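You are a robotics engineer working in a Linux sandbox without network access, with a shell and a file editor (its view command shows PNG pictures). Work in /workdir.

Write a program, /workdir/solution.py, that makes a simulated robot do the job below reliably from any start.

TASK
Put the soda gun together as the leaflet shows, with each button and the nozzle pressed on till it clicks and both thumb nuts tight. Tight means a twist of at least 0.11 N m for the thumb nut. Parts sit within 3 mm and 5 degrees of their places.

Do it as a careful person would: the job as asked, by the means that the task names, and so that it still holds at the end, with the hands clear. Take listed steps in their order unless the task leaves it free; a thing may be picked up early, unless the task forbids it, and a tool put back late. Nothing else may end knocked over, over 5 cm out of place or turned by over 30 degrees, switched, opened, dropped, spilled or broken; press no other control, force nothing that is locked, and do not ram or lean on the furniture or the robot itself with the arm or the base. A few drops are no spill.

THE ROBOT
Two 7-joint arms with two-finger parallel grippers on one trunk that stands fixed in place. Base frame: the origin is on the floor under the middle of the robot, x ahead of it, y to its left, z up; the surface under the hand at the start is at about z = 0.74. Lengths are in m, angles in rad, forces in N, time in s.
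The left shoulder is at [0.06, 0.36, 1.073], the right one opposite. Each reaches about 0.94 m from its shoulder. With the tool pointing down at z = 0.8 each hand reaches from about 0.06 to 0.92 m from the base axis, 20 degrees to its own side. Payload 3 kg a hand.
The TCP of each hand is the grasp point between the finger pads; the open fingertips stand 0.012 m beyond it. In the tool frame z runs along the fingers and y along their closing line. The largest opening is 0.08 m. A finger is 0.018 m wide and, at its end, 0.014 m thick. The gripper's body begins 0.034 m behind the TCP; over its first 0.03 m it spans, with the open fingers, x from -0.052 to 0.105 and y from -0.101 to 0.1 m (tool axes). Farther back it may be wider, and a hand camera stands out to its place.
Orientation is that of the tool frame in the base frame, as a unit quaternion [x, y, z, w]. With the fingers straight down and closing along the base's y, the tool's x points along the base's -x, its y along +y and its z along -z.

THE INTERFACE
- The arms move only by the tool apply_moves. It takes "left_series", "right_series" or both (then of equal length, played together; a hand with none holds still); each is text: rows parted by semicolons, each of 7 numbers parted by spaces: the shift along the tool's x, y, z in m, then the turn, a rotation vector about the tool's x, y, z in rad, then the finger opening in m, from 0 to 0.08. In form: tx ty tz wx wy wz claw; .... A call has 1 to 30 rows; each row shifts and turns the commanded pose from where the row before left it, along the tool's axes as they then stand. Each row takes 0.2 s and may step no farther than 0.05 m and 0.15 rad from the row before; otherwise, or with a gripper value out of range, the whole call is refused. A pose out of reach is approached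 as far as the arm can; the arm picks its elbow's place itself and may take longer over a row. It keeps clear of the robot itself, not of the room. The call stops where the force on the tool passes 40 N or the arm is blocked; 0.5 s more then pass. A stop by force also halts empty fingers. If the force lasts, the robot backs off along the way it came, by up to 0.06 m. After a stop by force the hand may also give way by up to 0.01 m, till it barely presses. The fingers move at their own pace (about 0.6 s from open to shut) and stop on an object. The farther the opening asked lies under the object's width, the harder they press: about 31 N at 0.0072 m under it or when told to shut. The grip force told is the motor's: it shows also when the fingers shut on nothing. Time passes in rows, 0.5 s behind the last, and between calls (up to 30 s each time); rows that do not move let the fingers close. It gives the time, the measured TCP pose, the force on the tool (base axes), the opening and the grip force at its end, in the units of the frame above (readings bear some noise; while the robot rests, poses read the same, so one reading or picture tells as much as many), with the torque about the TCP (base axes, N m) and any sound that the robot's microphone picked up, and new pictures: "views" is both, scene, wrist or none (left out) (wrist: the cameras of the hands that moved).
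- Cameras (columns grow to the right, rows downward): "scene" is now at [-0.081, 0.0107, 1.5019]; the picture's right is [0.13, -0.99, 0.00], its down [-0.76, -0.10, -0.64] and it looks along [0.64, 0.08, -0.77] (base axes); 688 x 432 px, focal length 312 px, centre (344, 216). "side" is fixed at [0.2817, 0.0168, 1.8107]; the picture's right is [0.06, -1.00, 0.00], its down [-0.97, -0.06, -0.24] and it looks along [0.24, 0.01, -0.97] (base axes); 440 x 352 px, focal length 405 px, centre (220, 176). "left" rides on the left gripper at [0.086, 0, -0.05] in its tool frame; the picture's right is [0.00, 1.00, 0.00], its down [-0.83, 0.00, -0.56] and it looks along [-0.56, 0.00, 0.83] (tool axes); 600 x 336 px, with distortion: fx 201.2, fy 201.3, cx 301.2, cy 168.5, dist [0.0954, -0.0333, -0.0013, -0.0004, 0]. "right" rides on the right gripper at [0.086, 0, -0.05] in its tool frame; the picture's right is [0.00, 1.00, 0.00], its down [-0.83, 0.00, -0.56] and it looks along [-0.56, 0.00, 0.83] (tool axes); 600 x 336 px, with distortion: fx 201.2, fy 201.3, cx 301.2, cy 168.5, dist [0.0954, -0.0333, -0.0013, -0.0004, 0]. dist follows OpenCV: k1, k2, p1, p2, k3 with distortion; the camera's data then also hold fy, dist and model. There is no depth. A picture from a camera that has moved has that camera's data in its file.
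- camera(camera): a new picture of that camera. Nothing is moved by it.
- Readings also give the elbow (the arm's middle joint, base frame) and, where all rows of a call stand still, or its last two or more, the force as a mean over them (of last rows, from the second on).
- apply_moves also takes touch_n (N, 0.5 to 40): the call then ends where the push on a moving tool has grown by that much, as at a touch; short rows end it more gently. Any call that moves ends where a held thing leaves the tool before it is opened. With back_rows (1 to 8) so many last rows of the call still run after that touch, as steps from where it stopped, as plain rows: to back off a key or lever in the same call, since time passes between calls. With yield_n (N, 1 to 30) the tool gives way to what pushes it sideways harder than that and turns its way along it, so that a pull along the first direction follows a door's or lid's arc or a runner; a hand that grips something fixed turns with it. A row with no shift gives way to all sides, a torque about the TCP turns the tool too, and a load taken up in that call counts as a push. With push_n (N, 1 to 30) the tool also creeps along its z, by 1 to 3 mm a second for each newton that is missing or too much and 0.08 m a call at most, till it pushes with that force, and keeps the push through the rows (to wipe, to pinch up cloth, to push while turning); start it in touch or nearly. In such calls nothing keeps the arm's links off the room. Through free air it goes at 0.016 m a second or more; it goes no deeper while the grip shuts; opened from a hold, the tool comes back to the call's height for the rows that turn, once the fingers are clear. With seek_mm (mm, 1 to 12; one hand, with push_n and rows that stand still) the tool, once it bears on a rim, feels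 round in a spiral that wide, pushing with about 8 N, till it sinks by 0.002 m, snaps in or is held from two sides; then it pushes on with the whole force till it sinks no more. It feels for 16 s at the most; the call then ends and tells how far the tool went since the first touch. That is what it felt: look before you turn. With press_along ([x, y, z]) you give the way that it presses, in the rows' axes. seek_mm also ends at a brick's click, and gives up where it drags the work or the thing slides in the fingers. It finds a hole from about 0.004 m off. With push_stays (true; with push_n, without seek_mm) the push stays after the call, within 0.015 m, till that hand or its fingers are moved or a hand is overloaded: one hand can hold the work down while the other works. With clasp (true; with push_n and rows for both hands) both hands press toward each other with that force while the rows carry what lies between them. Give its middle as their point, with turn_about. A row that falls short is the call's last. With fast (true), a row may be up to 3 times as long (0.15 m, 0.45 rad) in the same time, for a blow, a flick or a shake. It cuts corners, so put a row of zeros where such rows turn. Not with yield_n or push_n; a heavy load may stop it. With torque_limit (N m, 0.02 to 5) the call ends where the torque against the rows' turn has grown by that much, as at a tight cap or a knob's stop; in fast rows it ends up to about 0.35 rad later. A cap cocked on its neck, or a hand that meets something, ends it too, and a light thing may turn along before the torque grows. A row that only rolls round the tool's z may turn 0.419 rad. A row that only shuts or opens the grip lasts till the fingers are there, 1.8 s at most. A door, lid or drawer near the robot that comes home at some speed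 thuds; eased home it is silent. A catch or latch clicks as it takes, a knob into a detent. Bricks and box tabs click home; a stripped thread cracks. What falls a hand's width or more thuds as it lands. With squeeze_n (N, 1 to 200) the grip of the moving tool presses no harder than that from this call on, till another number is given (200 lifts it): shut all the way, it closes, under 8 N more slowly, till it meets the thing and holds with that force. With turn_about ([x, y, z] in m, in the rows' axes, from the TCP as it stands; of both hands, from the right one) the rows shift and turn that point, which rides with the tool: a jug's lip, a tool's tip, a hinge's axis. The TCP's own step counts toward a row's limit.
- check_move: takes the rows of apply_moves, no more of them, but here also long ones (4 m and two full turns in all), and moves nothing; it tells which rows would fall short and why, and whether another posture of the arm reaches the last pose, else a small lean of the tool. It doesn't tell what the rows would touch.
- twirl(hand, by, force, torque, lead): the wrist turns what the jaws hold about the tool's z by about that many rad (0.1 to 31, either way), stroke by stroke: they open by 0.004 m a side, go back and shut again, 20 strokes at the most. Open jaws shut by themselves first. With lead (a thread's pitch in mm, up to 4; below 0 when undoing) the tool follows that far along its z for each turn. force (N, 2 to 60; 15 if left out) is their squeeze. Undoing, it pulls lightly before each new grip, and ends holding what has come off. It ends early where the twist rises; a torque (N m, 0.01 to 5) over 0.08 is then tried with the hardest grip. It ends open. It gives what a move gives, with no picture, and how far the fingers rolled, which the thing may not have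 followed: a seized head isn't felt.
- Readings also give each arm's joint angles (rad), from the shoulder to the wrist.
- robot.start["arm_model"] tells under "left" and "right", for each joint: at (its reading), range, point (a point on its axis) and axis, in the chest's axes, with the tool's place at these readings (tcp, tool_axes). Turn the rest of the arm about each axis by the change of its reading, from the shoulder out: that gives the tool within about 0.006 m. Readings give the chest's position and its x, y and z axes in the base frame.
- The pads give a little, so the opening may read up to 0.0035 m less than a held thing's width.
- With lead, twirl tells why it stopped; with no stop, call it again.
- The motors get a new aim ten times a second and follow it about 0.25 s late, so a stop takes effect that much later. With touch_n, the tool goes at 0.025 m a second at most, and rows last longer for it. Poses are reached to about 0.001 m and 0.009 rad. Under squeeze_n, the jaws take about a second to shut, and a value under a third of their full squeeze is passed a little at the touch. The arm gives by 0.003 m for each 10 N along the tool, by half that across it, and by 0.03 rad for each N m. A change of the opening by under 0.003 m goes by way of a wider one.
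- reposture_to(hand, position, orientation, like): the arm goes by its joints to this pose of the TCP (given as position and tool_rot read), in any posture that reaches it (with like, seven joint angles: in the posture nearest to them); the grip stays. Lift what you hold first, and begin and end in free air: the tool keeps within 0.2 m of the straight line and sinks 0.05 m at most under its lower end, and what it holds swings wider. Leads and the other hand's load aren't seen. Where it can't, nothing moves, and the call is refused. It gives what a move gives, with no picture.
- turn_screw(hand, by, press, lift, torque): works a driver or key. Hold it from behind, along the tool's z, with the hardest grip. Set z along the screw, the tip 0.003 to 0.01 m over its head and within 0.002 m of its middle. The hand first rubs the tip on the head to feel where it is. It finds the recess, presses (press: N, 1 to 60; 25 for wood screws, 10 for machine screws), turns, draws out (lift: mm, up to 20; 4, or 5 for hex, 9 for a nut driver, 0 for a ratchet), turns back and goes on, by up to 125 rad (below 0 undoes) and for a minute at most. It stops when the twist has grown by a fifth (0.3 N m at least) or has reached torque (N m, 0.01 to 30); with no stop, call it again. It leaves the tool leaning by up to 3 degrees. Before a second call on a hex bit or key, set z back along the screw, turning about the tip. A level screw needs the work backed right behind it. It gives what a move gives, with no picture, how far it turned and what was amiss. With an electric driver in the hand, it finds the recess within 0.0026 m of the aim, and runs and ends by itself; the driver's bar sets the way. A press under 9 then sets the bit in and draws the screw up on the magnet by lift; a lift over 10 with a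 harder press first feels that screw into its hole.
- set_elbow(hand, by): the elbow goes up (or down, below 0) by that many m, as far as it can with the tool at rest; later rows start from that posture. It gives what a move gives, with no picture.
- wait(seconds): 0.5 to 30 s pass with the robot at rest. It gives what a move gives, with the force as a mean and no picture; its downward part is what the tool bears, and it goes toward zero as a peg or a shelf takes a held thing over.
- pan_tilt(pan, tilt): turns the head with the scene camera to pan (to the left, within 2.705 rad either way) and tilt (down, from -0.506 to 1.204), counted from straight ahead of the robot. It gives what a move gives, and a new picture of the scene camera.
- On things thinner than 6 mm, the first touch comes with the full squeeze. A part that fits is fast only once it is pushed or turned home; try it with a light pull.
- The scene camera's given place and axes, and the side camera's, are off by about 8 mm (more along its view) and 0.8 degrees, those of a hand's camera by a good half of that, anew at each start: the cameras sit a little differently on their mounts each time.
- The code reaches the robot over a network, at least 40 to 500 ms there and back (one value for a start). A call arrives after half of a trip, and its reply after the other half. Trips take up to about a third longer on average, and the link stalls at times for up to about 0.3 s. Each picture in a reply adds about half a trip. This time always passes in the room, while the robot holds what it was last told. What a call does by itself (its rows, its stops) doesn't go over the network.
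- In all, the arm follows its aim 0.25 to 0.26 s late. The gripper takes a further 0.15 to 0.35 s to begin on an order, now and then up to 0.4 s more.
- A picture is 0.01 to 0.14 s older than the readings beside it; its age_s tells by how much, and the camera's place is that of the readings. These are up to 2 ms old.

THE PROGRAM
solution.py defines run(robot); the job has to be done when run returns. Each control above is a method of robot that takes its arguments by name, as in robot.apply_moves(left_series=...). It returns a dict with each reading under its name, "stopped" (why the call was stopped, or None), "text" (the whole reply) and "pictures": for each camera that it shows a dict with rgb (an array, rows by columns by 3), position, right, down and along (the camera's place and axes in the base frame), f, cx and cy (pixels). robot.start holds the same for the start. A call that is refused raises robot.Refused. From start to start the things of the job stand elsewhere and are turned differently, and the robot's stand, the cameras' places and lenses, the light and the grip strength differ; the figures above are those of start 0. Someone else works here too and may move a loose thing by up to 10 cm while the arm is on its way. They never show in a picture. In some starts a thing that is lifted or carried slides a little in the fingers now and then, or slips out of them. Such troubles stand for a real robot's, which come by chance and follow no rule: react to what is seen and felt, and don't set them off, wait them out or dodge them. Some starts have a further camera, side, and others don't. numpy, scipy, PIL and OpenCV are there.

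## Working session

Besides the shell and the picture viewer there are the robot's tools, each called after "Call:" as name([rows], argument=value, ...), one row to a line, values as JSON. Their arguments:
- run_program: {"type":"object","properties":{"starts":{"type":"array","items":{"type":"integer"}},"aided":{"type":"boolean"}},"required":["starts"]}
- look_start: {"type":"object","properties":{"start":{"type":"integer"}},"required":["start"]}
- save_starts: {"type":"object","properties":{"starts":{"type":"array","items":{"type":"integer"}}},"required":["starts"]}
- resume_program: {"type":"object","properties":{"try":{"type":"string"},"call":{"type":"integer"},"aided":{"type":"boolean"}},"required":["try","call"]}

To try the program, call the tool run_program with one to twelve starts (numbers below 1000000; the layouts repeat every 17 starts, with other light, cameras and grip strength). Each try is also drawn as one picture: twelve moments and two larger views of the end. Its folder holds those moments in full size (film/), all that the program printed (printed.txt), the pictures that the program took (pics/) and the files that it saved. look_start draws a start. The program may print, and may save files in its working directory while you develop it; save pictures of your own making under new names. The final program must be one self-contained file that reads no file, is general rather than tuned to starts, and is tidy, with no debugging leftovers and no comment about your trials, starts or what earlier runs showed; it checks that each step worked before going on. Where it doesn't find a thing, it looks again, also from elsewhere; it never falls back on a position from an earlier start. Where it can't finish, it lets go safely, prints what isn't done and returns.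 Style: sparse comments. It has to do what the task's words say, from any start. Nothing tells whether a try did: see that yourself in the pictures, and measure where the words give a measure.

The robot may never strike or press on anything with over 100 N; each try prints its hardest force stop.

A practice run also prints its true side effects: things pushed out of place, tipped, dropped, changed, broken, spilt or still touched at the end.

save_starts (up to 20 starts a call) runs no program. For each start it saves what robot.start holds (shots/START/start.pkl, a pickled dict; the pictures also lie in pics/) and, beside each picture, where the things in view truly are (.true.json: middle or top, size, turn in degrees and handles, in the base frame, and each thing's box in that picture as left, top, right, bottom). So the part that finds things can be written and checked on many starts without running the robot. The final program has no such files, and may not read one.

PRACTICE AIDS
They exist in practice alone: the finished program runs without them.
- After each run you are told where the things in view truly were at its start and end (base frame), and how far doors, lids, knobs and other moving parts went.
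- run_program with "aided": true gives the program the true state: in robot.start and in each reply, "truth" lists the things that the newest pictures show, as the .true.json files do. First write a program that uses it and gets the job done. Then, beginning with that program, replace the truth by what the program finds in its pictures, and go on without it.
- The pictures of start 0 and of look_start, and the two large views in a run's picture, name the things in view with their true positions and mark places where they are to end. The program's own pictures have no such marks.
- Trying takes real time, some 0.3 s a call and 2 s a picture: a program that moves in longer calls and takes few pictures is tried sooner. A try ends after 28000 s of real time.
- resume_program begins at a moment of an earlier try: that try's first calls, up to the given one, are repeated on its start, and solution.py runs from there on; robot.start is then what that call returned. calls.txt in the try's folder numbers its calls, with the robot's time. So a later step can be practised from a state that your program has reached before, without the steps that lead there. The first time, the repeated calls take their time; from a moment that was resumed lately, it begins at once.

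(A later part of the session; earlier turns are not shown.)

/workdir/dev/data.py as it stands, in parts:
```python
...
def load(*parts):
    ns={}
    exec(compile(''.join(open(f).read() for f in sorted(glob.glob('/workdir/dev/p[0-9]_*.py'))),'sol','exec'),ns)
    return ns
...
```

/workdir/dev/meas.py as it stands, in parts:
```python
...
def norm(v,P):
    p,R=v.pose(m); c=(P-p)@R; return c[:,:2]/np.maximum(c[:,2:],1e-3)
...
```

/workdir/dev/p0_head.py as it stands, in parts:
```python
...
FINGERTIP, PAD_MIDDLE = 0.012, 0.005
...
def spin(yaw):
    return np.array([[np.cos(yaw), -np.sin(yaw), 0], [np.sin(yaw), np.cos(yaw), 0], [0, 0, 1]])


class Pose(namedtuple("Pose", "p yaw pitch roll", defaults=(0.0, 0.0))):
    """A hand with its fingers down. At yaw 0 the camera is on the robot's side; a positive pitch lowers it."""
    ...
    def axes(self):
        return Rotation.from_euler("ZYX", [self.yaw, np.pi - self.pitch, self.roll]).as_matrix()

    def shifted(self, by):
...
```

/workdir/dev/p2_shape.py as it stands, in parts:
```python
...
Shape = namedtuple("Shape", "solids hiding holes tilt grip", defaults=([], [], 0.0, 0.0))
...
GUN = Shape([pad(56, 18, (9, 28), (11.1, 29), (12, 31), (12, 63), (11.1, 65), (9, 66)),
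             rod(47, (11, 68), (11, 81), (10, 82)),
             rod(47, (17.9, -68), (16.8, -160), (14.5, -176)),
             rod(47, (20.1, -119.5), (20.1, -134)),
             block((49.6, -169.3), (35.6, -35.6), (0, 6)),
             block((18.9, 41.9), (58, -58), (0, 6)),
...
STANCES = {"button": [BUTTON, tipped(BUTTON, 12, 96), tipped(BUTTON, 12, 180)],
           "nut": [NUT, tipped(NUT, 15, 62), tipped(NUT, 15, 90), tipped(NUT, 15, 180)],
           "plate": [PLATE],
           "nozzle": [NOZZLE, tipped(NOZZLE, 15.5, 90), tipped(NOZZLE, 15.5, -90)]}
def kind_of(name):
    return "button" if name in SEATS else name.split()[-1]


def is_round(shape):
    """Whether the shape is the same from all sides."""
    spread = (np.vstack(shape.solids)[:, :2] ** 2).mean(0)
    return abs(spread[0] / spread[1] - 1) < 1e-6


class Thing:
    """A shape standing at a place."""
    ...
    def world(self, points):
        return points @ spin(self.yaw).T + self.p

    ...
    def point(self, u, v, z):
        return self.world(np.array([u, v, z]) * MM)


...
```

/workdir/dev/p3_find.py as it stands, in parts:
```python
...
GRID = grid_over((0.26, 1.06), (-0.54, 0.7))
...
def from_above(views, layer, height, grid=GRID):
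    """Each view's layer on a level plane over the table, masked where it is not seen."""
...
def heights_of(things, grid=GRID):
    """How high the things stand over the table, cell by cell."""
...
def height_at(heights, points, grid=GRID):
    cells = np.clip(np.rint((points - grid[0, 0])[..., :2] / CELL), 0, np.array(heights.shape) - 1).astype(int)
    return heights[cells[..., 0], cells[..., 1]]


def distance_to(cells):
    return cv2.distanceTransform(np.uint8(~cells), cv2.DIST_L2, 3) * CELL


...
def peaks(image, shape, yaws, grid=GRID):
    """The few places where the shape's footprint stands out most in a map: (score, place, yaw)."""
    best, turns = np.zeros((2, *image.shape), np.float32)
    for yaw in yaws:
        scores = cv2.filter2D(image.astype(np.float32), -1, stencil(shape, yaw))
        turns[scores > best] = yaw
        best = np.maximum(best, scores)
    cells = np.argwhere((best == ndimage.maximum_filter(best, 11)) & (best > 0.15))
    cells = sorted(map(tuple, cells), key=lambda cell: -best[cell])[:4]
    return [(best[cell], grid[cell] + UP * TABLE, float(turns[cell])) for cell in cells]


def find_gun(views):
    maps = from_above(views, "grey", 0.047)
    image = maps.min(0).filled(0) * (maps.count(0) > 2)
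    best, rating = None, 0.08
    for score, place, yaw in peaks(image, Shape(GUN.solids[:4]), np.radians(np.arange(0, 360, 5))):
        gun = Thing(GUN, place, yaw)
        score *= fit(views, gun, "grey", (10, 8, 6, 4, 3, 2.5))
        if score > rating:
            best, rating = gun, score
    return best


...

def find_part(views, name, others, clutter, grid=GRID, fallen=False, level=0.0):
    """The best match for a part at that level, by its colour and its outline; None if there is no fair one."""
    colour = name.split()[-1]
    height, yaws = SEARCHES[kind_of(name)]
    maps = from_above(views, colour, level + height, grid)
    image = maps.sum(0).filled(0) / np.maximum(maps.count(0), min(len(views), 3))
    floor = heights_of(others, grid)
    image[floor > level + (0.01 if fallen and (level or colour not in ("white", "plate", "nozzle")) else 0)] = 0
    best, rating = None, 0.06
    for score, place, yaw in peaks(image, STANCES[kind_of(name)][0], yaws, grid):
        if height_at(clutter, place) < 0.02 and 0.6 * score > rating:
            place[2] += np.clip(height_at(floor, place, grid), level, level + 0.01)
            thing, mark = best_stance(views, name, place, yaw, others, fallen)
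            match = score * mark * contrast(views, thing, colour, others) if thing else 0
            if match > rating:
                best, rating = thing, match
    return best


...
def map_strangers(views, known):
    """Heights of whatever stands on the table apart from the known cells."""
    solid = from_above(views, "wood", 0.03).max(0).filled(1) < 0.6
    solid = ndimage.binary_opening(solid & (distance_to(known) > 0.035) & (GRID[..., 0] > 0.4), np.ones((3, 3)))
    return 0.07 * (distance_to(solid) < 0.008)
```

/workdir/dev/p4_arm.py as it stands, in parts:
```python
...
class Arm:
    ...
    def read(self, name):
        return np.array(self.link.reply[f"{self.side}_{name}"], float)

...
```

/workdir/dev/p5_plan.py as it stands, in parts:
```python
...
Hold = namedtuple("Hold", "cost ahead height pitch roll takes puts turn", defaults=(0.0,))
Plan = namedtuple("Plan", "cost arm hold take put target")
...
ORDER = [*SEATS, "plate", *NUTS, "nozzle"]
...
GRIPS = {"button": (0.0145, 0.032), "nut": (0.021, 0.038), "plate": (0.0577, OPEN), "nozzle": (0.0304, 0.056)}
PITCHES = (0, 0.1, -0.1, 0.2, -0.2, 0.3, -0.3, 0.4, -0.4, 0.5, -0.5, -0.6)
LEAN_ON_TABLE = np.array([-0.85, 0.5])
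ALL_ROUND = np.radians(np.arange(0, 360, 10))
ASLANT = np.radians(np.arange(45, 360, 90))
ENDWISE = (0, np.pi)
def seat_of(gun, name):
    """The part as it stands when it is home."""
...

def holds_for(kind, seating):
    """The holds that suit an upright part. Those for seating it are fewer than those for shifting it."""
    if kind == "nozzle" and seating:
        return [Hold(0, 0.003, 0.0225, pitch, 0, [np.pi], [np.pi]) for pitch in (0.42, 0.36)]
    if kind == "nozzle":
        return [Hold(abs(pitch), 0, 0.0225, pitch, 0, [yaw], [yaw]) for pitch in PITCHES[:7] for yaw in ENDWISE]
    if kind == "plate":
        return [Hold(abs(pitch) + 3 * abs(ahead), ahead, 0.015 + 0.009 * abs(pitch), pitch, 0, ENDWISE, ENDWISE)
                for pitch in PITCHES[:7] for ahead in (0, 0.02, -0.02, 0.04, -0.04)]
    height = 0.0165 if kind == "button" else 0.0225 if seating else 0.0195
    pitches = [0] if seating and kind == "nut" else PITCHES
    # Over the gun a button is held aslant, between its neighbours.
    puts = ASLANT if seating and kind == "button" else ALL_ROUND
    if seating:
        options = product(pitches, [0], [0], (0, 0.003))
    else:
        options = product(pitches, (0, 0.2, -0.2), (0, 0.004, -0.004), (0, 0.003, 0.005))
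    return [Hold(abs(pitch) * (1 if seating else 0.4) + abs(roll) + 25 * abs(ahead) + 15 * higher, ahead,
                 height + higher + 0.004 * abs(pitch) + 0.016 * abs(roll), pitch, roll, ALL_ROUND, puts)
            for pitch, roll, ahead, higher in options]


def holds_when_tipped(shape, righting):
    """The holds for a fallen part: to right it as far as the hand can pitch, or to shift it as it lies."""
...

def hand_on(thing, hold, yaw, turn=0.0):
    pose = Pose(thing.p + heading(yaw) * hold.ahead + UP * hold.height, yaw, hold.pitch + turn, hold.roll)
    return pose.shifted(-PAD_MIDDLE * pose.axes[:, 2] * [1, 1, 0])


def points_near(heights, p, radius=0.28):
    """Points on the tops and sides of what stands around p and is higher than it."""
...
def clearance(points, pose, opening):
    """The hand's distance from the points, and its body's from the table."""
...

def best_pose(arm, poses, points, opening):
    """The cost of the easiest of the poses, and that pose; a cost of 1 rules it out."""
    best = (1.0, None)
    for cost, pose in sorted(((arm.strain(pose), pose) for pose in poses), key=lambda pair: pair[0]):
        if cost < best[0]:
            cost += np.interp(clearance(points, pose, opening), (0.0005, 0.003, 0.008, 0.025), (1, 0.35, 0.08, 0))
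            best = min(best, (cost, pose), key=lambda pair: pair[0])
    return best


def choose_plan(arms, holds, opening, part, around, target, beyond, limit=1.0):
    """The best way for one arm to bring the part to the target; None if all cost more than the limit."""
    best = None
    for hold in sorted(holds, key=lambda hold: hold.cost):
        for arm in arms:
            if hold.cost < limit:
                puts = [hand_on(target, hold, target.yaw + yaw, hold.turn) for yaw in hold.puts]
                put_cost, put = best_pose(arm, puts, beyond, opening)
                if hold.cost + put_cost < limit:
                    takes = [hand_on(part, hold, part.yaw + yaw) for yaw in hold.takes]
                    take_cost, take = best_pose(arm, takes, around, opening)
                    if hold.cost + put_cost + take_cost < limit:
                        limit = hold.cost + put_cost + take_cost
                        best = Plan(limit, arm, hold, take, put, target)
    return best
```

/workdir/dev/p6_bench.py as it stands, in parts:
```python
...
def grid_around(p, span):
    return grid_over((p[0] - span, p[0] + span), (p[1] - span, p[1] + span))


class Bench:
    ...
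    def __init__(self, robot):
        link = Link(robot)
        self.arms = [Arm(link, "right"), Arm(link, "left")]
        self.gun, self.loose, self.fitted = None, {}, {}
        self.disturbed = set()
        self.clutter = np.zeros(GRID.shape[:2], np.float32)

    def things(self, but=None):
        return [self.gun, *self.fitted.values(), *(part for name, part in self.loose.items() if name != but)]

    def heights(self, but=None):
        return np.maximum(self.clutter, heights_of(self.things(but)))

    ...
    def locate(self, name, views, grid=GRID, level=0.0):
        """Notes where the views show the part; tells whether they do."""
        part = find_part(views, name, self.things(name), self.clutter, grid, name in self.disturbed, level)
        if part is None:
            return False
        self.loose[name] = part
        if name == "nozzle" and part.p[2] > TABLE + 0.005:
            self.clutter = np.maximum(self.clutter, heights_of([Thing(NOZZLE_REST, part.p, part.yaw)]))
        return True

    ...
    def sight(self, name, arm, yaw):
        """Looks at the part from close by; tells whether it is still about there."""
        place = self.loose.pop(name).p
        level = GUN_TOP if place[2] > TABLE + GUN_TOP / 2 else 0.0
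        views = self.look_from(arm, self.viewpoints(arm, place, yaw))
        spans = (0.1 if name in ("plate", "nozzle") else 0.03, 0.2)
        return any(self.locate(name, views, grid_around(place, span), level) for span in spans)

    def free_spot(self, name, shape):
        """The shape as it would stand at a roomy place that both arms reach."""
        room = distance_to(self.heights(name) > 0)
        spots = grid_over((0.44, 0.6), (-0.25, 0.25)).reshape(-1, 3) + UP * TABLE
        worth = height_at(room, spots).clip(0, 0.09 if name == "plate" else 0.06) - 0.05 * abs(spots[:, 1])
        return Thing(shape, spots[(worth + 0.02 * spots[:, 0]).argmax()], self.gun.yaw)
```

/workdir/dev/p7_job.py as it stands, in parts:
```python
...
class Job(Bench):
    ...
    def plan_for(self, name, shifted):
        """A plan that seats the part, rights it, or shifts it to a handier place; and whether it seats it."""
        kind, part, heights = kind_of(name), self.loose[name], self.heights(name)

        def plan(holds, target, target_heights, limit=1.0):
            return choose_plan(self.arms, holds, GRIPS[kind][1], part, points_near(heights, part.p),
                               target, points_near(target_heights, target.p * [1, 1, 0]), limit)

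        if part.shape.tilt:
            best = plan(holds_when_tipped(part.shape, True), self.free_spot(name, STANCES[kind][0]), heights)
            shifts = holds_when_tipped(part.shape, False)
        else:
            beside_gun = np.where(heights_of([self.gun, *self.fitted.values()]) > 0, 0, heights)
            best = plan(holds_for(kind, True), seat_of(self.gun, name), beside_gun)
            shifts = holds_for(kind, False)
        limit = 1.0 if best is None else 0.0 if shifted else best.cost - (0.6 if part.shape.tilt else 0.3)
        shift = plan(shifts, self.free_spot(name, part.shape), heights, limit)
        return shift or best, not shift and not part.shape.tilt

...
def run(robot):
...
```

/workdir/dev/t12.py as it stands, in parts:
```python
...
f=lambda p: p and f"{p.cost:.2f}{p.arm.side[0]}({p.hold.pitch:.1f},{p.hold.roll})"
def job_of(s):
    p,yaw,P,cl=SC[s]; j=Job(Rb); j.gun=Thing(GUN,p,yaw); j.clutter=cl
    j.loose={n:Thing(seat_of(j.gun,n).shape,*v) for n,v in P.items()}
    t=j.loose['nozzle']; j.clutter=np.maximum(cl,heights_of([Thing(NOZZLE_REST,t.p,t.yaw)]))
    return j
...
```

```bash
cd /workdir; cat dev/t32.py; cat dev/t12.py | head -60; nproc; free -g; grep -h -A1 "seek_mm': 3" runs/02[046]*/log.txt | grep "push_n': 8" | cut -c1-230 | awk 'NR<=14'
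```

```text
from t12 import *
for name,c in (('rear nut',(.689,-.077)),('orange',(.799,-.174))):
  for dx in (-2,0,2,4):
    line=''
    for dy in (-2,0,2):
        j=job_of(30); j.gun=Thing(GUN,(.733,-.13,.74),np.pi/2)
        for n in ORDER[:ORDER.index(name)]:
            j.loose.pop(n,None); j.fitted[n]=seat_of(j.gun,n)
        j.loose[name]=Thing(STANCES[kind_of(name)][0],(c[0]+dx/1000,c[1]+dy/1000,.74))
        t=time.time(); pl,seat=j.plan_for(name,False); line+=f"{f(pl)} {pl and round(pl.hold.height*1000)} {time.time()-t:.1f}s | "
    print(name,dx,line)
from data import *
import time
S=load(); globals().update(S)
SC=pickle.load(open('/workdir/dev/scenes.pkl','rb'))
class Rb: start=None
f=lambda p: p and f"{p.cost:.2f}{p.arm.side[0]}({p.hold.pitch:.1f},{p.hold.roll})"
def job_of(s):
    p,yaw,P,cl=SC[s]; j=Job(Rb); j.gun=Thing(GUN,p,yaw); j.clutter=cl
    j.loose={n:Thing(seat_of(j.gun,n).shape,*v) for n,v in P.items()}
    t=j.loose['nozzle']; j.clutter=np.maximum(cl,heights_of([Thing(NOZZLE_REST,t.p,t.yaw)]))
    return j
if __name__=='__main__':
  for s in SC:
    t0=time.time(); j=job_of(s); line=f'{s} '
    for n in [n for n in ORDER if n in j.loose]:
        shifted=False
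        for k in range(3):
            pl,seat=j.plan_for(n,shifted)
            if pl is None or pl.cost>.35 or not seat or k: line+=f"{n[:3]}{'' if seat else '>'}{f(pl)} "
            if pl is None or seat: break
            j.loose[n]=pl.target; shifted=True
        del j.loose[n]; j.fitted[n]=seat_of(j.gun,n)
    print(line,round(time.time()-t0,1))
2
               total        used        free      shared  buff/cache   available
Mem:               3           0           3           0           0           3
Swap:              0           0           0
#291 t685 l apply 3 {'push_n': 8, 'seek_mm': 3} p[683.5, 74.9, 98.5] F[0.2, -0.9, 1.0] w20.8 j0.3 e0.29 {'the left tool went since the first touch': [0.0, 0.0, 0.0]}  row 3 (left hand): it sank and bears again, or is held from two
#340 t957 r apply 3 {'push_n': 8, 'seek_mm': 3} p[683.4, -34.3, 99.5] F[-0.3, 0.1, 0.5] w20.6 j0.0 e-0.23 {'the right tool went since the first touch': [0.0, -0.0001, 0.0]} row 3 (right hand): it sank and bears again, or is held f
#264 t619 r apply 3 {'push_n': 8, 'seek_mm': 3} p[732.7, -75.2, 99.9] F[-0.4, 0.4, 1.5] w20.6 j-0.0 e-0.24 {'the right tool went since the first touch': [0.0, 0.0, 0.0]} row 3 (right hand): it sank and bears again, or is held from
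#293 t887 r apply 3 {'push_n': 8, 'seek_mm': 3} p[732.9, -185.0, 99.1] F[0.4, 0.3, -0.2] w21.0 j0.1 e-0.31 {'the right tool went since the first touch': [-0.0001, 0.0, 0.0]} row 3 (right hand): it sank and bears again, or is held 
#313 t691 r apply 3 {'push_n': 8, 'seek_mm': 3} p[733.1, -25.0, 98.3] F[0.3, -1.2, 0.3] w20.8 j0.4 e-0.27 {'the right tool went since the first touch': [0.0006, 0.0005, -0.0006]} row 3 (right hand): it sank and bears again, or is 
#350 t950 r apply 3 {'push_n': 8, 'seek_mm': 3} p[733.3, -134.8, 98.4] F[-0.7, -0.9, 1.1] w20.9 j0.1 e-0.29 {'the right tool went since the first touch': [0.0002, 0.0002, -0.0003]} row 3 (right hand): it sank and bears again, or i
#252 t554 r apply 3 {'push_n': 8, 'seek_mm': 3} p[682.7, -75.4, 97.7] F[0.7, 1.4, -0.3] w21.0 j0.1 e-0.26 {'the right tool went since the first touch': [0.0, 0.0, 0.0]} row 3 (right hand): it sank and bears again, or is held from 
#280 t782 r apply 3 {'push_n': 8, 'seek_mm': 3} p[682.8, -185.3, 98.3] F[0.2, 0.0, 0.2] w20.9 j0.1 e-0.31 {'the right tool went since the first touch': [0.0, 0.0, 0.0]} row 3 (right hand): it sank and bears again, or is held from 
#250 t564 l apply 3 {'push_n': 8, 'seek_mm': 3} p[733.4, 74.8, 102.3] F[0.3, 1.2, -0.3] w20.5 j-0.0 e0.24 {'the left tool went since the first touch': [0.0001, 0.0, -0.0002]}  row 3 (left hand): it sank and bears again, or is held
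#278 t794 r apply 3 {'push_n': 8, 'seek_mm': 3} p[732.6, -34.9, 101.0] F[1.0, 0.3, -0.8] w20.9 j0.0 e-0.23 {'the right tool went since the first touch': [0.0, -0.0001, 0.0]} row 3 (right hand): it sank and bears again, or is held 
#247 t615 r apply 3 {'push_n': 8, 'seek_mm': 3} p[733.5, -74.4, 98.3] F[0.7, -0.3, 0.0] w21.0 j0.1 e-0.25 {'the right tool went since the first touch': [0.0003, 0.0002, -0.0003]} row 3 (right hand): it sank and bears again, or is 
#292 t919 r apply 3 {'push_n': 8, 'seek_mm': 3} p[732.6, -185.1, 98.6] F[-1.9, -0.7, 0.6] w21.0 j0.1 e-0.31 {'the right tool went since the first touch': [-0.0001, -0.0001, -0.0001]} row 3 (right hand): it sank and bears again, or
#221 t501 l apply 3 {'push_n': 8, 'seek_mm': 3} p[683.1, 75.0, 99.7] F[-1.6, 0.1, 0.0] w20.9 j-0.0 e0.24 {'the left tool went since the first touch': [0.0, 0.0, 0.0]}  row 3 (left hand): it sank and bears again, or is held from tw
#252 t736 r apply 3 {'push_n': 8, 'seek_mm': 3} p[683.5, -34.7, 98.9] F[-0.4, 0.9, 0.6] w21.0 j-0.0 e-0.23 {'the right tool went since the first touch': [0.0, 0.0, 0.0]} row 3 (right hand): it sank and bears again, or is held from
```

```bash
cd /workdir; for f in runs/02[46]*/log.txt; do echo -n "$(basename $(dirname $f)) "; grep -A8 '>> mount_nut' $f >/dev/null; awk '/plan_for .* nut cost/{put=$0; sub(/.*put \[/,"",put); sub(/\].*/,"",put); n=split(put,a,", "); pz=a[3]} /push_n.: 8, .seek_mm.: 3/{s=$0; sub(/.* p\[/,"",s); sub(/\].*/,"",s); split(s,b,", "); getline; t=$0; sub(/.* p\[/,"",t); sub(/\].*/,"",t); split(t,c,", "); printf "%.1f(%s) ", b[3]-pz, ($0 ~ /twirl/ ? "" : sprintf("%.1f", c[3]-pz))}' $f; echo; done; grep -n -A22 '>> grasp front nut' runs/026_start71/log.txt | head -34 | cut -c1-260
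```

```text
024_start53 4.5() 3.9() 
024_start54 4.5() 3.8() 
024_start56 5.3() 3.7() 
024_start57 4.8() 3.4() 
024_start59 3.9() 3.2() 
024_start61 4.0() 4.1() 
024_start64 2.7() 3.7() 
024_start65 5.1() 5.0() 
026_start68 5.7() 3.7() 
026_start70 4.6() 3.1() 
026_start71 6.4(-97.5) 
026_start72 4.3() 3.1() 
026_start73 4.2() 4.1() 
026_start74 5.3() 2.7() 
026_start76 4.2() 4.0() 
026_start77 3.2() 3.7(3.7) 
026_start79 5.0() 4.4() 
026_start80 5.1() 4.2() 
026_start81 
026_start84 4.1() 3.4() 
322:>> grasp front nut
323-#243 t473 l apply 2 {'touch_n': 8} p[684.0, 154.0, 22.0] F[0.0, -0.8, 0.5] w37.5 g0 m-0.01 j0.1 e0.29  
324-#244 t475 l apply 3 {'squeeze_n': 200} p[684.0, 154.0, 21.9] F[0.1, -0.2, -0.3] w20.6 g34 m-0.03 j0.1 e0.29  
325->> mount_nut
326-#245 t476 l apply 4  p[686.8, 153.0, 142.1] F[0.1, -0.3, 0.0] w20.6 g34 m0.0 j0.1 e0.30  
327-#246 t479 l apply 8  p[782.0, 75.7, 138.3] F[-0.1, 0.4, 0.2] w20.6 g34 m0.03 j0.2 e0.27  
328-#247 t480 l apply 2  p[782.3, 74.4, 127.1] F[0.5, -0.1, 0.5] w20.6 g34 m0.0 j0.2 e0.26  
329-#248 t482 l apply 2 {'touch_n': 6} p[783.0, 74.8, 108.9] F[0.3, -0.2, -0.6] w20.6 g35 m-0.03 j0.2 e0.26  
330-#249 t486 l apply 3 {'push_n': 8, 'seek_mm': 3} p[783.6, 74.6, 103.9] F[-0.1, -0.3, 1.0] w20.6 g34 m-0.02 j0.2 e0.26 {'the left tool went since the first touch': [0.0, 0.0, -0.0001]}  row 3 (left hand): it sank and bears again, or is held from two sides
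331-!! mount_nut it does not go onto the stud
332-#250 t487 l apply 3  p[783.6, 74.6, 103.9] F[0.7, -0.9, -1.2] w20.6 g34 m-0.02 j0.2 e0.26  
333->> set_down
334-#251 t488 l apply 2  p[785.1, 76.1, 143.5] F[0.0, -0.6, -1.1] w0.0 g26 m0.0 j0.2 e0.27  stopped in row 2 (left hand): the held thing left the tool
335-!! set_down the left arm was stopped: stopped in row 2 (left hand): the held thing left the tool; the commanded pose is now the measured one
336-#252 t490 l apply 3  p[784.9, 76.2, 144.6] F[0.0, 0.0, -0.3] w0.0 g26 m0.03 j0.2 e0.27  
337->> search front nut
338-#253 t492 l apply 3  p[723.0, 99.1, 175.0] F[-0.5, -0.3, 0.1] w0.0 g27 m-0.02 j0.2 e0.29  
339-#254 t495 l repos 1  p[400.5, 390.4, 409.6] F[-0.4, -0.5, 0.0] w0.0 g26 m0.03 j-0.0 e0.35  
340-#255 t498 r apply 11  p[520.4, -247.9, 290.0] F[-0.1, 0.3, -0.7] w80.1 g0 m0.03 j0.2 e-0.34  
341-#256 t499 r apply 1 {'views': 'wrist'} p[520.4, -248.1, 290.0] F[-0.3, 0.0, -0.6] w80.1 g0 m0.02 j0.2 e-0.34  
342-#257 t501 r apply 7  p[518.4, -20.8, 288.4] F[-0.7, 0.1, -0.4] w80.1 g0 m0.02 j0.3 e-0.28  
343-#258 t502 r apply 1 {'views': 'wrist'} p[518.4, -21.0, 288.3] F[0.2, 0.0, 0.3] w80.1 g0 m-0.01 j0.3 e-0.28  
344-#259 t505 r apply 7  p[680.5, -40.1, 290.1] F[-0.1, -0.1, -1.0] w80.1 g0 m-0.01 j0.2 e-0.26  
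--
397:>> grasp front nut
398-#305 t612 l apply 2 {'touch_n': 8} p[784.7, 74.7, 102.2] F[0.2, 0.2, -0.5] w37.9 g0 m0.0 j0.1 e0.26  
399-#306 t614 l apply 3 {'squeeze_n': 200} p[783.3, 73.9, 102.1] F[-4.0, 0.1, 0.3] w20.9 g34 m-0.04 j0.1 e0.26  
400->> mount_nut
401-#307 t615 l apply 2  p[786.6, 72.4, 147.5] F[0.3, -0.8, -1.1] w0.0 g26 m0.02 j0.1 e0.25  stopped in row 2 (left hand): the held thing left the tool
402-!! mount_nut the left arm was stopped: stopped in row 2 (left hand): the held thing left the tool; the commanded pose is now the measured one
403-#308 t616 l apply 3  p[786.2, 73.0, 146.4] F[-0.2, -0.2, 0.0] w0.0 g27 m0.0 j0.1 e0.26  
404->> search front nut
405-#309 t618 l apply 3  p[717.6, 99.5, 177.1] F[-0.1, -1.1, -0.3] w0.0 g26 m-0.01 j0.1 e0.28  
406-#310 t621 l repos 1  p[400.6, 390.8, 409.6] F[-0.5, 0.1, -0.5] w0.0 g27 m-0.01 j-0.0 e0.35  
```

```bash
cd /workdir/dev; cat > t35.py <<'E'
"""coverage map around the gun: name stance gunx guny"""
from t12 import *
name,k=sys.argv[1].replace('_',' '),int(sys.argv[2])
s=int(sys.argv[3]); step=int(sys.argv[4]) if len(sys.argv)>4 else 14
j=job_of(s); j.loose={}; j.clutter=np.where(j.clutter>.08,j.clutter,0)
j.clutter=np.maximum(j.clutter,SC[s][3]*(GRID[...,0]>j.gun.p[0]+.13))
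for n in ORDER[:ORDER.index(name)]: j.fitted[n]=seat_of(j.gun,n)
H=heights_of([j.gun]); rng=np.random.default_rng(0)
shape=STANCES[kind_of(name)][k]
gs=[j.gun.world(x) for x in GUN.solids+GUN.hiding]; eq=[ConvexHull(x).equations for x in gs]
def inside(P): return any(((P@e[:,:3].T+e[:,3]).max(1)<0).any() for e in eq)
t0=time.time(); print('gun',j.gun.p.round(3)); bad=tot=0
us=np.arange(-100,125,step); print('    ',''.join(f'{u:4d}' for u in us))
for v in range(-84,85,step):
    line=f'{v:4d} '
    for u in us:
        yaw=rng.uniform(-np.pi,np.pi); th=None
        for z in (0,6):
            t=Thing(shape,j.gun.point(u,v,z+.1),yaw)
            if not inside(t.world(np.vstack(shape.solids))) and (z==0 or 0.005<height_at(heights_of([Thing(Shape(GUN.solids[4:]),j.gun.p,j.gun.yaw)]),t.p)): th=t; break
        if th is None: line+='   #'; continue
        j.loose[name]=th; pl,seat=j.plan_for(name,False); tot+=1; bad+=pl is None
        line+=('   X' if height_at(H,th.p)<.02 else '   x') if pl is None else f'   {int(pl.cost*10)}'
    print(line)
print(bad,tot,round(time.time()-t0))
E
python3 - <<'E'
import pickle
SC=pickle.load(open('/workdir/dev/scenes.pkl','rb'))
print({s:SC[s][0][:2].round(3).tolist() for s in SC})
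E
(python3 t35.py front_nut 2 17 > /tmp/a.txt & python3 t35.py front_nut 2 20 > /tmp/b.txt; wait); cat /tmp/a.txt /tmp/b.txt
```

```text
{17: [0.681, 0.02], 18: [0.735, -0.13], 19: [0.732, 0.021], 20: [0.782, 0.023], 21: [0.733, -0.084], 22: [0.683, 0.018], 23: [0.632, -0.029], 24: [0.684, -0.132], 25: [0.684, -0.077], 26: [0.737, -0.132], 27: [0.632, -0.029], 28: [0.731, 0.019], 29: [0.687, -0.083], 30: [0.734, -0.131], 31: [0.682, 0.019], 32: [0.685, -0.081], 33: [0.685, -0.079]}
gun [0.681 0.02  0.74 ]
     -100 -86 -72 -58 -44 -30 -16  -2  12  26  40  54  68  82  96 110 124
 -84    X   9   X   X   X   X   X   X   X   X   X   X   X   X   4   X   9
 -70    X   X   X   X   X   X   X   X   #   X   X   X   7   4   6   X   4
 -56    X   X   X   X   X   X   X   X   #   X   X   X   X   6   X   X   4
 -42    #   #   #   #   #   #   #   #   #   X   X   X   X   9   4   X   X
 -28    X   X   X   #   #   #   #   #   #   #   #   #   X   X   X   4   6
 -14    x   x   x   #   #   #   #   #   #   #   #   #   x   X   X   7   X
   0    x   x   x   #   #   #   #   #   #   #   #   #   x   x   X   X   5
  14    x   x   x   #   #   #   #   #   #   #   #   #   x   X   X   X   6
  28    X   X   X   #   #   #   #   #   #   #   #   #   X   X   X   X   X
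  42    #   #   #   #   #   #   #   #   #   X   X   #   X   X   7   7   5
  56    X   5   X   X   X   X   X   X   #   8   X   X   X   8   6   X   X
  70    X   X   X   X   X   X   6   7   X   #   X   6   7   X   X   6   X
  84    X   X   7   6   X   6   X   X   6   6   8   X   7   X   8   4   X
116 153 53
gun [0.782 0.023 0.74 ]
     -100 -86 -72 -58 -44 -30 -16  -2  12  26  40  54  68  82  96 110 124
 -84    X   X   X   X   X   X   X   X   X   X   X   X   X   X   X   X   X
 -70    X   X   X   X   X   X   X   X   #   X   X   X   X   X   X   X   X
 -56    X   X   X   X   X   X   X   X   #   X   X   X   X   X   X   X   6
 -42    #   #   #   #   #   #   #   #   #   X   X   X   X   X   X   X   X
 -28    X   X   X   #   #   #   #   #   #   #   #   #   X   X   X   4   8
 -14    x   x   x   #   #   #   #   #   #   #   #   #   x   X   X   7   3
   0    x   x   x   #   #   #   #   #   #   #   #   #   x   x   X   X   4
  14    x   x   x   #   #   #   #   #   #   #   #   #   x   X   X   3   6
  28    X   X   X   #   #   #   #   #   #   #   #   #   X   X   9   X   6
  42    #   #   #   #   #   #   #   #   #   X   X   #   X   X   4   5   5
  56    X   4   X   X   X   X   X   X   #   7   X   X   X   9   4   8   X
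  70    X   3   5   8   4   4   5   7   5   #   X   6   7   X   8   6   3
  84    2   4   5   5   3   6   7   X   5   6   5   5   6   4   6   4   1
106 153 50
```

```bash
cd /workdir/dev; mkdir -p old/v26; cp p[0-9]_*.py old/v26/; python3 - <<'E'
import re
p=open('p5_plan.py').read()
a=p.index('def holds_for(kind, seating):'); b=p.index('def hand_on(')
new='''def holds_to_seat(kind):
    """The holds in which a part that lies the right way can go straight to its seat."""
    if kind == "nozzle":
        return [Hold(0, 0.003, 0.0225, pitch, 0, [np.pi], [np.pi]) for pitch in (0.42, 0.36)]
    if kind == "plate":
        return [Hold(abs(pitch) + 3 * abs(ahead), ahead, 0.015 + 0.009 * abs(pitch), pitch, 0, ENDWISE, ENDWISE)
                for pitch in PITCHES[:7] for ahead in (0, 0.02, -0.02, 0.04, -0.04)]
    # Over the gun a button is held aslant, between its neighbours.
    height, pitches, puts = (0.0165, PITCHES[:12], ASLANT) if kind == "button" else (0.0225, [0], ALL_ROUND)
    return [Hold(abs(pitch) + 15 * higher, 0, height + higher + 0.004 * abs(pitch), pitch, 0, ALL_ROUND, puts)
            for pitch in pitches for higher in (0, 0.003)]


def tips_below(pitch):
    return FINGERTIP * np.cos(pitch) + 0.009 * abs(np.sin(pitch))


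def height_when_tipped(shape, pitch):
    return max(shape.grip + PAD_MIDDLE * np.cos(pitch), tips_below(pitch) + 0.002)


def holds_to_shift(kind, shape):
    """The holds in which a part can be carried off as it lies. A long part is best taken along its length."""
    if kind == "plate":
        return holds_to_seat(kind)
    sides = [(0, ALL_ROUND, ALL_ROUND)]
    if not is_round(shape):
        askew = np.radians([-30, -15, 15, 30, 150, 165, 195, 210]) if kind == "nozzle" else ALL_ROUND
        sides = [(0, [0], [0]), (0, [np.pi], [np.pi]), (0.2, askew, ALL_ROUND)]
    holds = []
    for pitch, roll, ahead, higher in product(PITCHES, (0, 0.2, -0.2), (0, 0.004, -0.004), (0, 0.003, 0.005)):
        upright = {"button": 0.0165, "nut": 0.0195, "nozzle": 0.0225}[kind] + 0.004 * abs(pitch)
        height = (height_when_tipped(shape, pitch) if shape.tilt else upright) + higher + 0.016 * abs(roll)
        cost = 0.4 * abs(pitch) + abs(roll) + 25 * abs(ahead) + 15 * higher
        holds += [Hold(cost + extra, ahead, height, pitch, roll, takes, puts) for extra, takes, puts in sides]
    return holds


def holds_to_right(shape):
    """The holds that turn a fallen part toward its right way, as far as the hand can pitch."""
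    low, high = LEAN_ON_TABLE * min(shape.tilt / np.ptp(LEAN_ON_TABLE), 1)
    return [Hold(0, 0, height_when_tipped(shape, pitch), pitch, 0, ALL_ROUND if is_round(shape) else [yaw],
                 ALL_ROUND, turn) for pitch, yaw, turn in ((low, 0, high - low), (high, np.pi, low - high))]


def holds_to_drag(shape):
    """The shut fingertips on top of a part."""
    top = np.vstack(shape.solids)[:, 2].max()
    return [Hold(0.3 * abs(pitch), 0, top + tips_below(pitch), pitch, 0, [yaw], [yaw])
            for pitch in PITCHES for yaw in ALL_ROUND]


'''
p=p[:a]+new+p[b:]
p=p.replace("0.5, -0.5, -0.6)","0.5, -0.5, -0.6, -0.7, -0.85)")
open('p5_plan.py','w').write(p)
p=open('p7_job.py').read()
p=p.replace('''            best = plan(holds_when_tipped(part.shape, True), self.free_spot(name, STANCES[kind][0]), heights)
            shifts = holds_when_tipped(part.shape, False)
''','''            best = plan(holds_to_right(part.shape), self.free_spot(name, STANCES[kind][0]), heights)
''').replace('''            best = plan(holds_for(kind, True), seat_of(self.gun, name), beside_gun)
            shifts = holds_for(kind, False)
''','''            best = plan(holds_to_seat(kind), seat_of(self.gun, name), beside_gun)
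''').replace("shift = plan(shifts, self","shift = plan(holds_to_shift(kind, part.shape), self")
open('p7_job.py','w').write(p)
E
sed -i 's/^t0=time.time(); print/t0=time.time(); print/' t35.py
(timeout 550 python3 t35.py front_nut 2 17 20 > /tmp/a.txt & timeout 550 python3 t35.py front_nut 2 20 20 > /tmp/b.txt; wait); cat /tmp/a.txt /tmp/b.txt
```

```text
gun [0.782 0.023 0.74 ]
     -100 -80 -60 -40 -20   0  20  40  60  80 100 120
 -84    X   X   X   X   X   X   X   X   X   X   8   4
 -64    X   X   X   X   X   X   #   #   X   X   8   5
 -44    #   #   X   X   #   #   X   X   X   X   8   4
 -24    X   X   #   #   #   #   #   #   x   X   4   4
  -4    x   x   #   #   #   #   #   #   x   x   5   4
  16    x   x   #   #   #   #   #   #   x   X   6   5
  36    X   X   X   X   #   #   #   X   #   9   6   4
  56    6   6   6   6   7   9   9   4   7   4   6   6
  76    4   4   5   5   4   5   6   5   5   3   3   6
41 80 373
```

```bash
cd /workdir/dev; python3 - <<'E'
p=open('p0_head.py').read()
p=p.replace('''        return Rotation.from_euler("ZYX", [self.yaw, np.pi - self.pitch, self.roll]).as_matrix()
''','''        (sp, sr), (cp, cr) = np.sin(self[2:]), np.cos(self[2:])
        return spin(self.yaw) @ [[-cp, sp * sr, sp * cr], [0, cr, -sr], [-sp, -cp * sr, -cp * cr]]
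''')
open('p0_head.py','w').write(p)
E
cat > t36.py <<'E'
from t12 import *
import cProfile,pstats
j=job_of(17); name='front nut'
for n in ORDER[:7]: j.loose.pop(n,None); j.fitted[n]=seat_of(j.gun,n)
j.loose[name]=Thing(STANCES['nut'][2],j.gun.point(0,-50,0),1.)
print(abs(Pose(0,.3,.4,.5).axes-Rotation.from_euler("ZYX", [.3, np.pi - .4, .5]).as_matrix()).max())
cProfile.run('print(f(j.plan_for(name,False)[0]))','/tmp/prof'); pstats.Stats('/tmp/prof').sort_stats('cumtime').print_stats(14)
print(len(points_near(j.heights(name),j.loose[name].p)))
E
python3 t36.py | cut -c1-150
```

```text
4.440892098500626e-16
None
Wed Dec 23 01:24:31 2026    /tmp/prof

         6954574 function calls in 15.898 seconds

   Ordered by: cumulative time
   List reduced from 132 to 14 due to restriction <14>

   ncalls  tottime  percall  cumtime  percall filename:lineno(function)
        1    0.000    0.000   15.912   15.912 {built-in method builtins.exec}
        1    0.000    0.000   15.912   15.912 <string>:1(<module>)
        1    0.000    0.000   15.911   15.911 sol:977(plan_for)
        2    0.001    0.000   15.816    7.908 sol:981(plan)
        2    0.038    0.019   15.741    7.871 sol:795(choose_plan)
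     2964    0.061    0.000   14.577    0.005 sol:785(best_pose)
    27598    4.333    0.000   11.247    0.000 sol:771(clearance)
     2966    0.023    0.000    3.145    0.001 {built-in method builtins.sorted}
    56608    0.021    0.000    3.118    0.000 sol:788(<genexpr>)
    53644    0.417    0.000    3.097    0.000 sol:564(strain)
   193190    0.089    0.000    2.861    0.000 {method 'clip' of 'numpy.ndarray' objects}
   188530    1.119    0.000    1.947    0.000 sol:34(axes)
   386741    1.356    0.000    1.356    0.000 {method 'reduce' of 'numpy.ufunc' objects}


8760
```

```bash
cd /workdir/dev; python3 - <<'E'
p=open('p5_plan.py').read()
a=p.index('def choose_plan(')
p=p[:a]+'''def choose_plan(arms, holds, opening, part, around, target, beyond, limit=1.0):
    """The best way for one arm to bring the part to the target; None if all cost more than the limit."""
    best = None
    for hold, arm in product(sorted(holds, key=lambda hold: hold.cost), arms):
        takes = (hand_on(part, hold, part.yaw + yaw) for yaw in hold.takes)
        puts = (hand_on(target, hold, target.yaw + yaw, hold.turn) for yaw in hold.puts)
        cost, poses = hold.cost, []
        for choices, points in ((takes, around), (puts, beyond)):
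            if cost < limit:
                more, pose = best_pose(arm, choices, points, opening, limit - cost)
                cost, poses = cost + more, poses + [pose]
        if cost < limit:
            best, limit = Plan(cost, arm, hold, *poses, target), cost
    return best
'''
p=p.replace('''def best_pose(arm, poses, points, opening):
    """The cost of the easiest of the poses, and that pose; a cost of 1 rules it out."""
    best = (1.0, None)
''','''def best_pose(arm, poses, points, opening, limit=1.0):
    """The cost of the easiest of the poses, and that pose; a cost of 1 and None if all pass the limit."""
    best = (1.0, None)
''').replace('''        if cost < best[0]:
            cost += np.interp(clearance(points, pose, opening), (0.0005, 0.003, 0.008, 0.025), (1, 0.35, 0.08, 0))
            best = min(best, (cost, pose), key=lambda pair: pair[0])
''','''        if cost < limit:
            cost += np.interp(clearance(points, pose, opening), (0.0005, 0.003, 0.008, 0.025), (1, 0.35, 0.08, 0))
            if cost < limit:
                best, limit = (cost, pose), cost
''')
open('p5_plan.py','w').write(p)
E
python3 t36.py | cut -c1-150 | head -12; python3 t12.py; python3 - <<'E'
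import pickle,numpy as np
SC=pickle.load(open('/workdir/dev/scenes.pkl','rb'))
for s in SC:
    g=SC[s][0]; print(s,g[:2].round(2),{n[:3]:(int((v[0][1]-g[1])*1000),int((g[0]-v[0][0])*1000)) for n,v in SC[s][2].items()})
E
```

```text
4.440892098500626e-16
None
Wed Dec 23 01:25:00 2026    /tmp/prof

         3460212 function calls in 8.532 seconds

   Ordered by: cumulative time
   List reduced from 132 to 14 due to restriction <14>

   ncalls  tottime  percall  cumtime  percall filename:lineno(function)
        1    0.000    0.000    8.540    8.540 {built-in method builtins.exec}
        1    0.000    0.000    8.540    8.540 <string>:1(<module>)
17 noz0.36l(0.4,0)  1.7
18 red0.47l(0.3,0) gre0.50r(0.1,0) whi0.37l(0.2,0) ora>0.17l(0.1,0) ora0.12r(0.0,0) noz0.42l(0.4,0)  2.8
19 gre0.51l(-0.2,0) noz0.35l(0.4,0)  2.4
20 fro>0.10r(0.0,0) fro0.13l(0.0,0) rea>0.11l(0.0,0) rea0.29r(0.0,0)  2.4
21 blu>0.15l(0.0,0) blu0.12r(0.0,0) fro>0.34r(0.3,0) fro0.15r(0.0,0) noz0.40l(0.4,0)  4.2
22 ora0.40r(0.1,0) noz0.37l(0.4,0)  1.9
23 ora0.45l(0.0,0) noz0.44l(0.4,0)  2.1
24 noz0.43l(0.4,0)  1.7
25 rea>0.63r(-0.6,0) rea0.13r(0.0,0) noz0.41l(0.4,0)  8.2
26 blu>0.73l(-0.7,0) blu0.11r(0.0,0) noz0.44l(0.4,0)  6.5
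27 noz0.42l(0.4,0)  1.9
28 fro0.40l(0.0,0) rea0.41r(0.0,0) noz0.37l(0.4,0)  1.8
29 noz0.48l(0.4,0)  1.8
30 yel0.73r(-0.2,0) rea>0.81r(0.4,0) rea0.11r(0.0,0) noz0.42l(0.4,0)  9.5
31 noz0.36l(0.4,0)  1.7
32 noz0.41l(0.4,0)  1.6
33 ora>0.52l(0.1,-0.2) ora0.17r(0.0,0) noz0.41l(0.4,0)  5.5
17 [0.68 0.02] {'noz': (213, 0), 'pla': (-148, 220), 'red': (202, 78), 'gre': (298, 98), 'blu': (171, 284), 'yel': (143, 72), 'whi': (-38, 115), 'ora': (106, -75), 'fro': (-97, 84), 'rea': (119, 178)}
18 [ 0.73 -0.13] {'noz': (286, 18), 'pla': (57, 209), 'red': (218, -78), 'gre': (119, -40), 'blu': (184, -9), 'yel': (-84, 90), 'whi': (354, 106), 'ora': (303, -100), 'fro': (129, 34), 'rea': (-29, 103)}
19 [0.73 0.02] {'noz': (234, 10), 'pla': (-272, 36), 'red': (155, 241), 'gre': (94, -36), 'blu': (119, 177), 'yel': (237, 148), 'whi': (342, 146), 'ora': (-20, 204), 'fro': (139, 41), 'rea': (15, 118)}
20 [0.78 0.02] {'noz': (221, 22), 'pla': (-41, 206), 'red': (198, -63), 'gre': (121, 206), 'blu': (51, 91), 'yel': (268, 113), 'whi': (324, -70), 'ora': (134, 51), 'fro': (-324, 168), 'rea': (134, 99)}
21 [ 0.73 -0.08] {'noz': (291, -43), 'pla': (-39, 217), 'red': (130, -27), 'gre': (137, 134), 'blu': (195, 172), 'yel': (369, -25), 'whi': (206, 227), 'ora': (55, 108), 'fro': (-31, 72), 'rea': (-69, 107)}
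22 [0.68 0.02] {'noz': (279, -84), 'pla': (-111, 242), 'red': (100, 116), 'gre': (235, 174), 'blu': (147, 67), 'yel': (254, 47), 'whi': (116, -69), 'ora': (-38, 85), 'fro': (-229, -41), 'rea': (165, -131)}
23 [ 0.63 -0.03] {'noz': (140, -6), 'pla': (-279, 179), 'red': (210, 274), 'gre': (199, -74), 'blu': (134, 184), 'yel': (127, 99), 'whi': (226, 130), 'ora': (35, -87), 'fro': (35, 284), 'rea': (-156, 212)}
24 [ 0.68 -0.13] {'noz': (287, 46), 'pla': (-266, 87), 'red': (-101, 79), 'gre': (173, -31), 'blu': (113, 79), 'yel': (133, -46), 'whi': (89, -111), 'ora': (173, 70), 'fro': (-133, 123), 'rea': (-11, 98)}
25 [ 0.68 -0.08] {'noz': (229, 71), 'pla': (-141, 121), 'red': (124, 5), 'gre': (83, 223), 'blu': (171, 263), 'yel': (85, 272), 'whi': (74, 131), 'ora': (278, 150), 'fro': (-14, 143), 'rea': (83, 36)}
26 [ 0.74 -0.13] {'noz': (241, 49), 'pla': (-159, 294), 'red': (125, 137), 'gre': (39, 144), 'blu': (89, -50), 'yel': (171, 115), 'whi': (-50, 69), 'ora': (81, 285), 'fro': (-244, 25), 'rea': (-5, 106)}
27 [ 0.63 -0.03] {'noz': (257, -34), 'pla': (-246, 234), 'red': (68, 83), 'gre': (38, 175), 'blu': (130, 178), 'yel': (155, -131), 'whi': (240, 280), 'ora': (399, 41), 'fro': (-120, 96), 'rea': (155, 69)}
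28 [0.73 0.02] {'noz': (122, -5), 'pla': (-128, 162), 'red': (297, 55), 'gre': (184, -23), 'blu': (239, -5), 'yel': (280, -72), 'whi': (204, 215), 'ora': (365, 234), 'fro': (82, -69), 'rea': (-119, 62)}
29 [ 0.69 -0.08] {'noz': (114, 99), 'pla': (-176, 207), 'red': (-32, 97), 'gre': (-187, 98), 'blu': (-76, 85), 'yel': (215, 156), 'whi': (143, -107), 'ora': (224, 100), 'fro': (-27, -118), 'rea': (-284, 12)}
30 [ 0.73 -0.13] {'noz': (253, -31), 'pla': (-117, 217), 'red': (174, 322), 'gre': (175, 226), 'blu': (63, 247), 'yel': (94, -76), 'whi': (182, -12), 'fro': (162, 74), 'rea': (50, 42)}
31 [0.68 0.02] {'noz': (268, -8), 'pla': (-308, 76), 'red': (92, 168), 'gre': (350, 255), 'blu': (-88, 138), 'yel': (62, 85), 'whi': (-35, 101), 'ora': (165, 49), 'fro': (-91, 75), 'rea': (48, 218)}
32 [ 0.68 -0.08] {'noz': (266, 99), 'pla': (-258, 171), 'red': (129, 185), 'gre': (-19, 109), 'blu': (171, -39), 'yel': (-116, 78), 'whi': (280, 155), 'ora': (327, -71), 'fro': (-231, 23), 'rea': (-111, 170)}
33 [ 0.68 -0.08] {'noz': (230, 26), 'pla': (14, 196), 'red': (326, -103), 'gre': (-88, 63), 'blu': (133, -67), 'yel': (128, 209), 'whi': (355, -17), 'ora': (72, -85), 'fro': (-85, 108), 'rea': (91, 69)}
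```

```bash
cd /workdir/dev; python3 - <<'E'
p=open('p3_find.py').read()
p=p.replace('''    """The few places where the shape's footprint stands out most in a map: (score, place, yaw)."""''',
'''    """The places where the shape's footprint stands out in a map, the best first: (score, place, yaw)."""''')
p=p.replace("key=lambda cell: -best[cell])[:4]","key=lambda cell: -best[cell])")
p=p.replace("np.radians(np.arange(0, 360, 5))):\n        gun = Thing","np.radians(np.arange(0, 360, 5)))[:4]:\n        gun = Thing")
p=p.replace("def find_part(views, name, others, clutter, grid=GRID","def find_part(views, name, others, barred, grid=GRID")
p=p.replace('''    for score, place, yaw in peaks(image, STANCES[kind_of(name)][0], yaws, grid):
        if height_at(clutter, place) < 0.02 and 0.6 * score > rating:
''','''    places = [peak for peak in peaks(image, STANCES[kind_of(name)][0], yaws, grid) if not height_at(barred, peak[1])]
    for score, place, yaw in places[:4]:
        if 0.6 * score > rating:
''')
p=p.replace('''    """Heights of whatever stands on the table apart from the known cells."""
    solid = from_above(views, "wood", 0.03).max(0).filled(1) < 0.6
    solid = ndimage.binary_opening(solid & (distance_to(known) > 0.035) & (GRID[..., 0] > 0.4), np.ones((3, 3)))
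    return 0.07 * (distance_to(solid) < 0.008)
''','''    """Heights of whatever is not bare table, apart from the known cells. Its front edge counts as a low rim."""
    solid = from_above(views, "wood", 0.03).max(0).filled(1) < 0.6
    solid = ndimage.binary_opening(solid & (distance_to(known) > 0.035), np.ones((3, 3)))
    return np.where(GRID[..., 0] > 0.4, 0.07, 0.02) * (distance_to(solid) < 0.008)
''')
open('p3_find.py','w').write(p)

p=open('p6_bench.py').read()
p=p.replace('''        self.disturbed = set()
''','''        self.disturbed, self.vacant = set(), []
''')
p=p.replace('''        part = find_part(views, name, self.things(name), self.clutter, grid, name in self.disturbed, level)
''','''        barred = self.clutter > 0.015
        for place in self.vacant:
            barred |= np.linalg.norm(GRID[..., :2] - place[:2], axis=2) < 0.02
        part = find_part(views, name, self.things(name), barred, grid, name in self.disturbed, level)
''')
p=p.replace('''        return any(self.locate(name, views, grid_around(place, span), level) for span in spans)
''','''        if any(self.locate(name, views, grid_around(place, span), level) for span in spans):
            return True
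        self.vacant.append(place)
        return False
''')
open('p6_bench.py','w').write(p)
E
cat t26.py; grep -n "NOZZLE_REST" p*.py
```

```text
import sys, time, resource, pickle, glob, types
import numpy as np
print('numpy',rss())
ns={}
exec(compile(''.join(open(f).read() for f in sorted(glob.glob('/workdir/dev/p[0-9]_*.py'))),'sol','exec'),ns)
print('imports',rss())
D=pickle.load(open(f'/workdir/runs/{sys.argv[1]}/views.pkl','rb'))['views'][:16]
print('loaded',rss())
job=ns['Job'](types.SimpleNamespace(start={}))
M={a.side:a.mount for a in job.arms}
mk=lambda es:[ns['View'](e['pic'],e['width'],M[e['side']]) for e in es]
job.survey=lambda *a: mk(D[:8]); job.circle_gun=lambda: mk(D[8:16])
for n in ('find_gun','map_leaflets','find_part','map_strangers'):
    def w(n=n,f=ns[n]):
        def g(*a,**k):
            t=time.process_time(); r=f(*a,**k); print(n,rss(),round(time.process_time()-t,2)); return r
        return g
    if len(sys.argv)>2: ns[n]=w()
t=time.process_time(); job.learn(); print('learn',rss(),round(time.process_time()-t,1))
print((job.gun.p*1000).round(2),np.degrees(job.gun.yaw).round(2),{n:(p.p[:2]*1000).round(1).tolist() for n,p in job.loose.items()}, job.clutter.sum())
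t=time.process_time(); job.plan_for('red',False); print('plan',rss(),round(time.process_time()-t,1))
p2_shape.py:60:NOZZLE_REST = Shape([block((-34, 16), (25, -25), (-10, 4))])
p6_bench.py:114:            self.clutter = np.maximum(self.clutter, heights_of([Thing(NOZZLE_REST, part.p, part.yaw)]))
```

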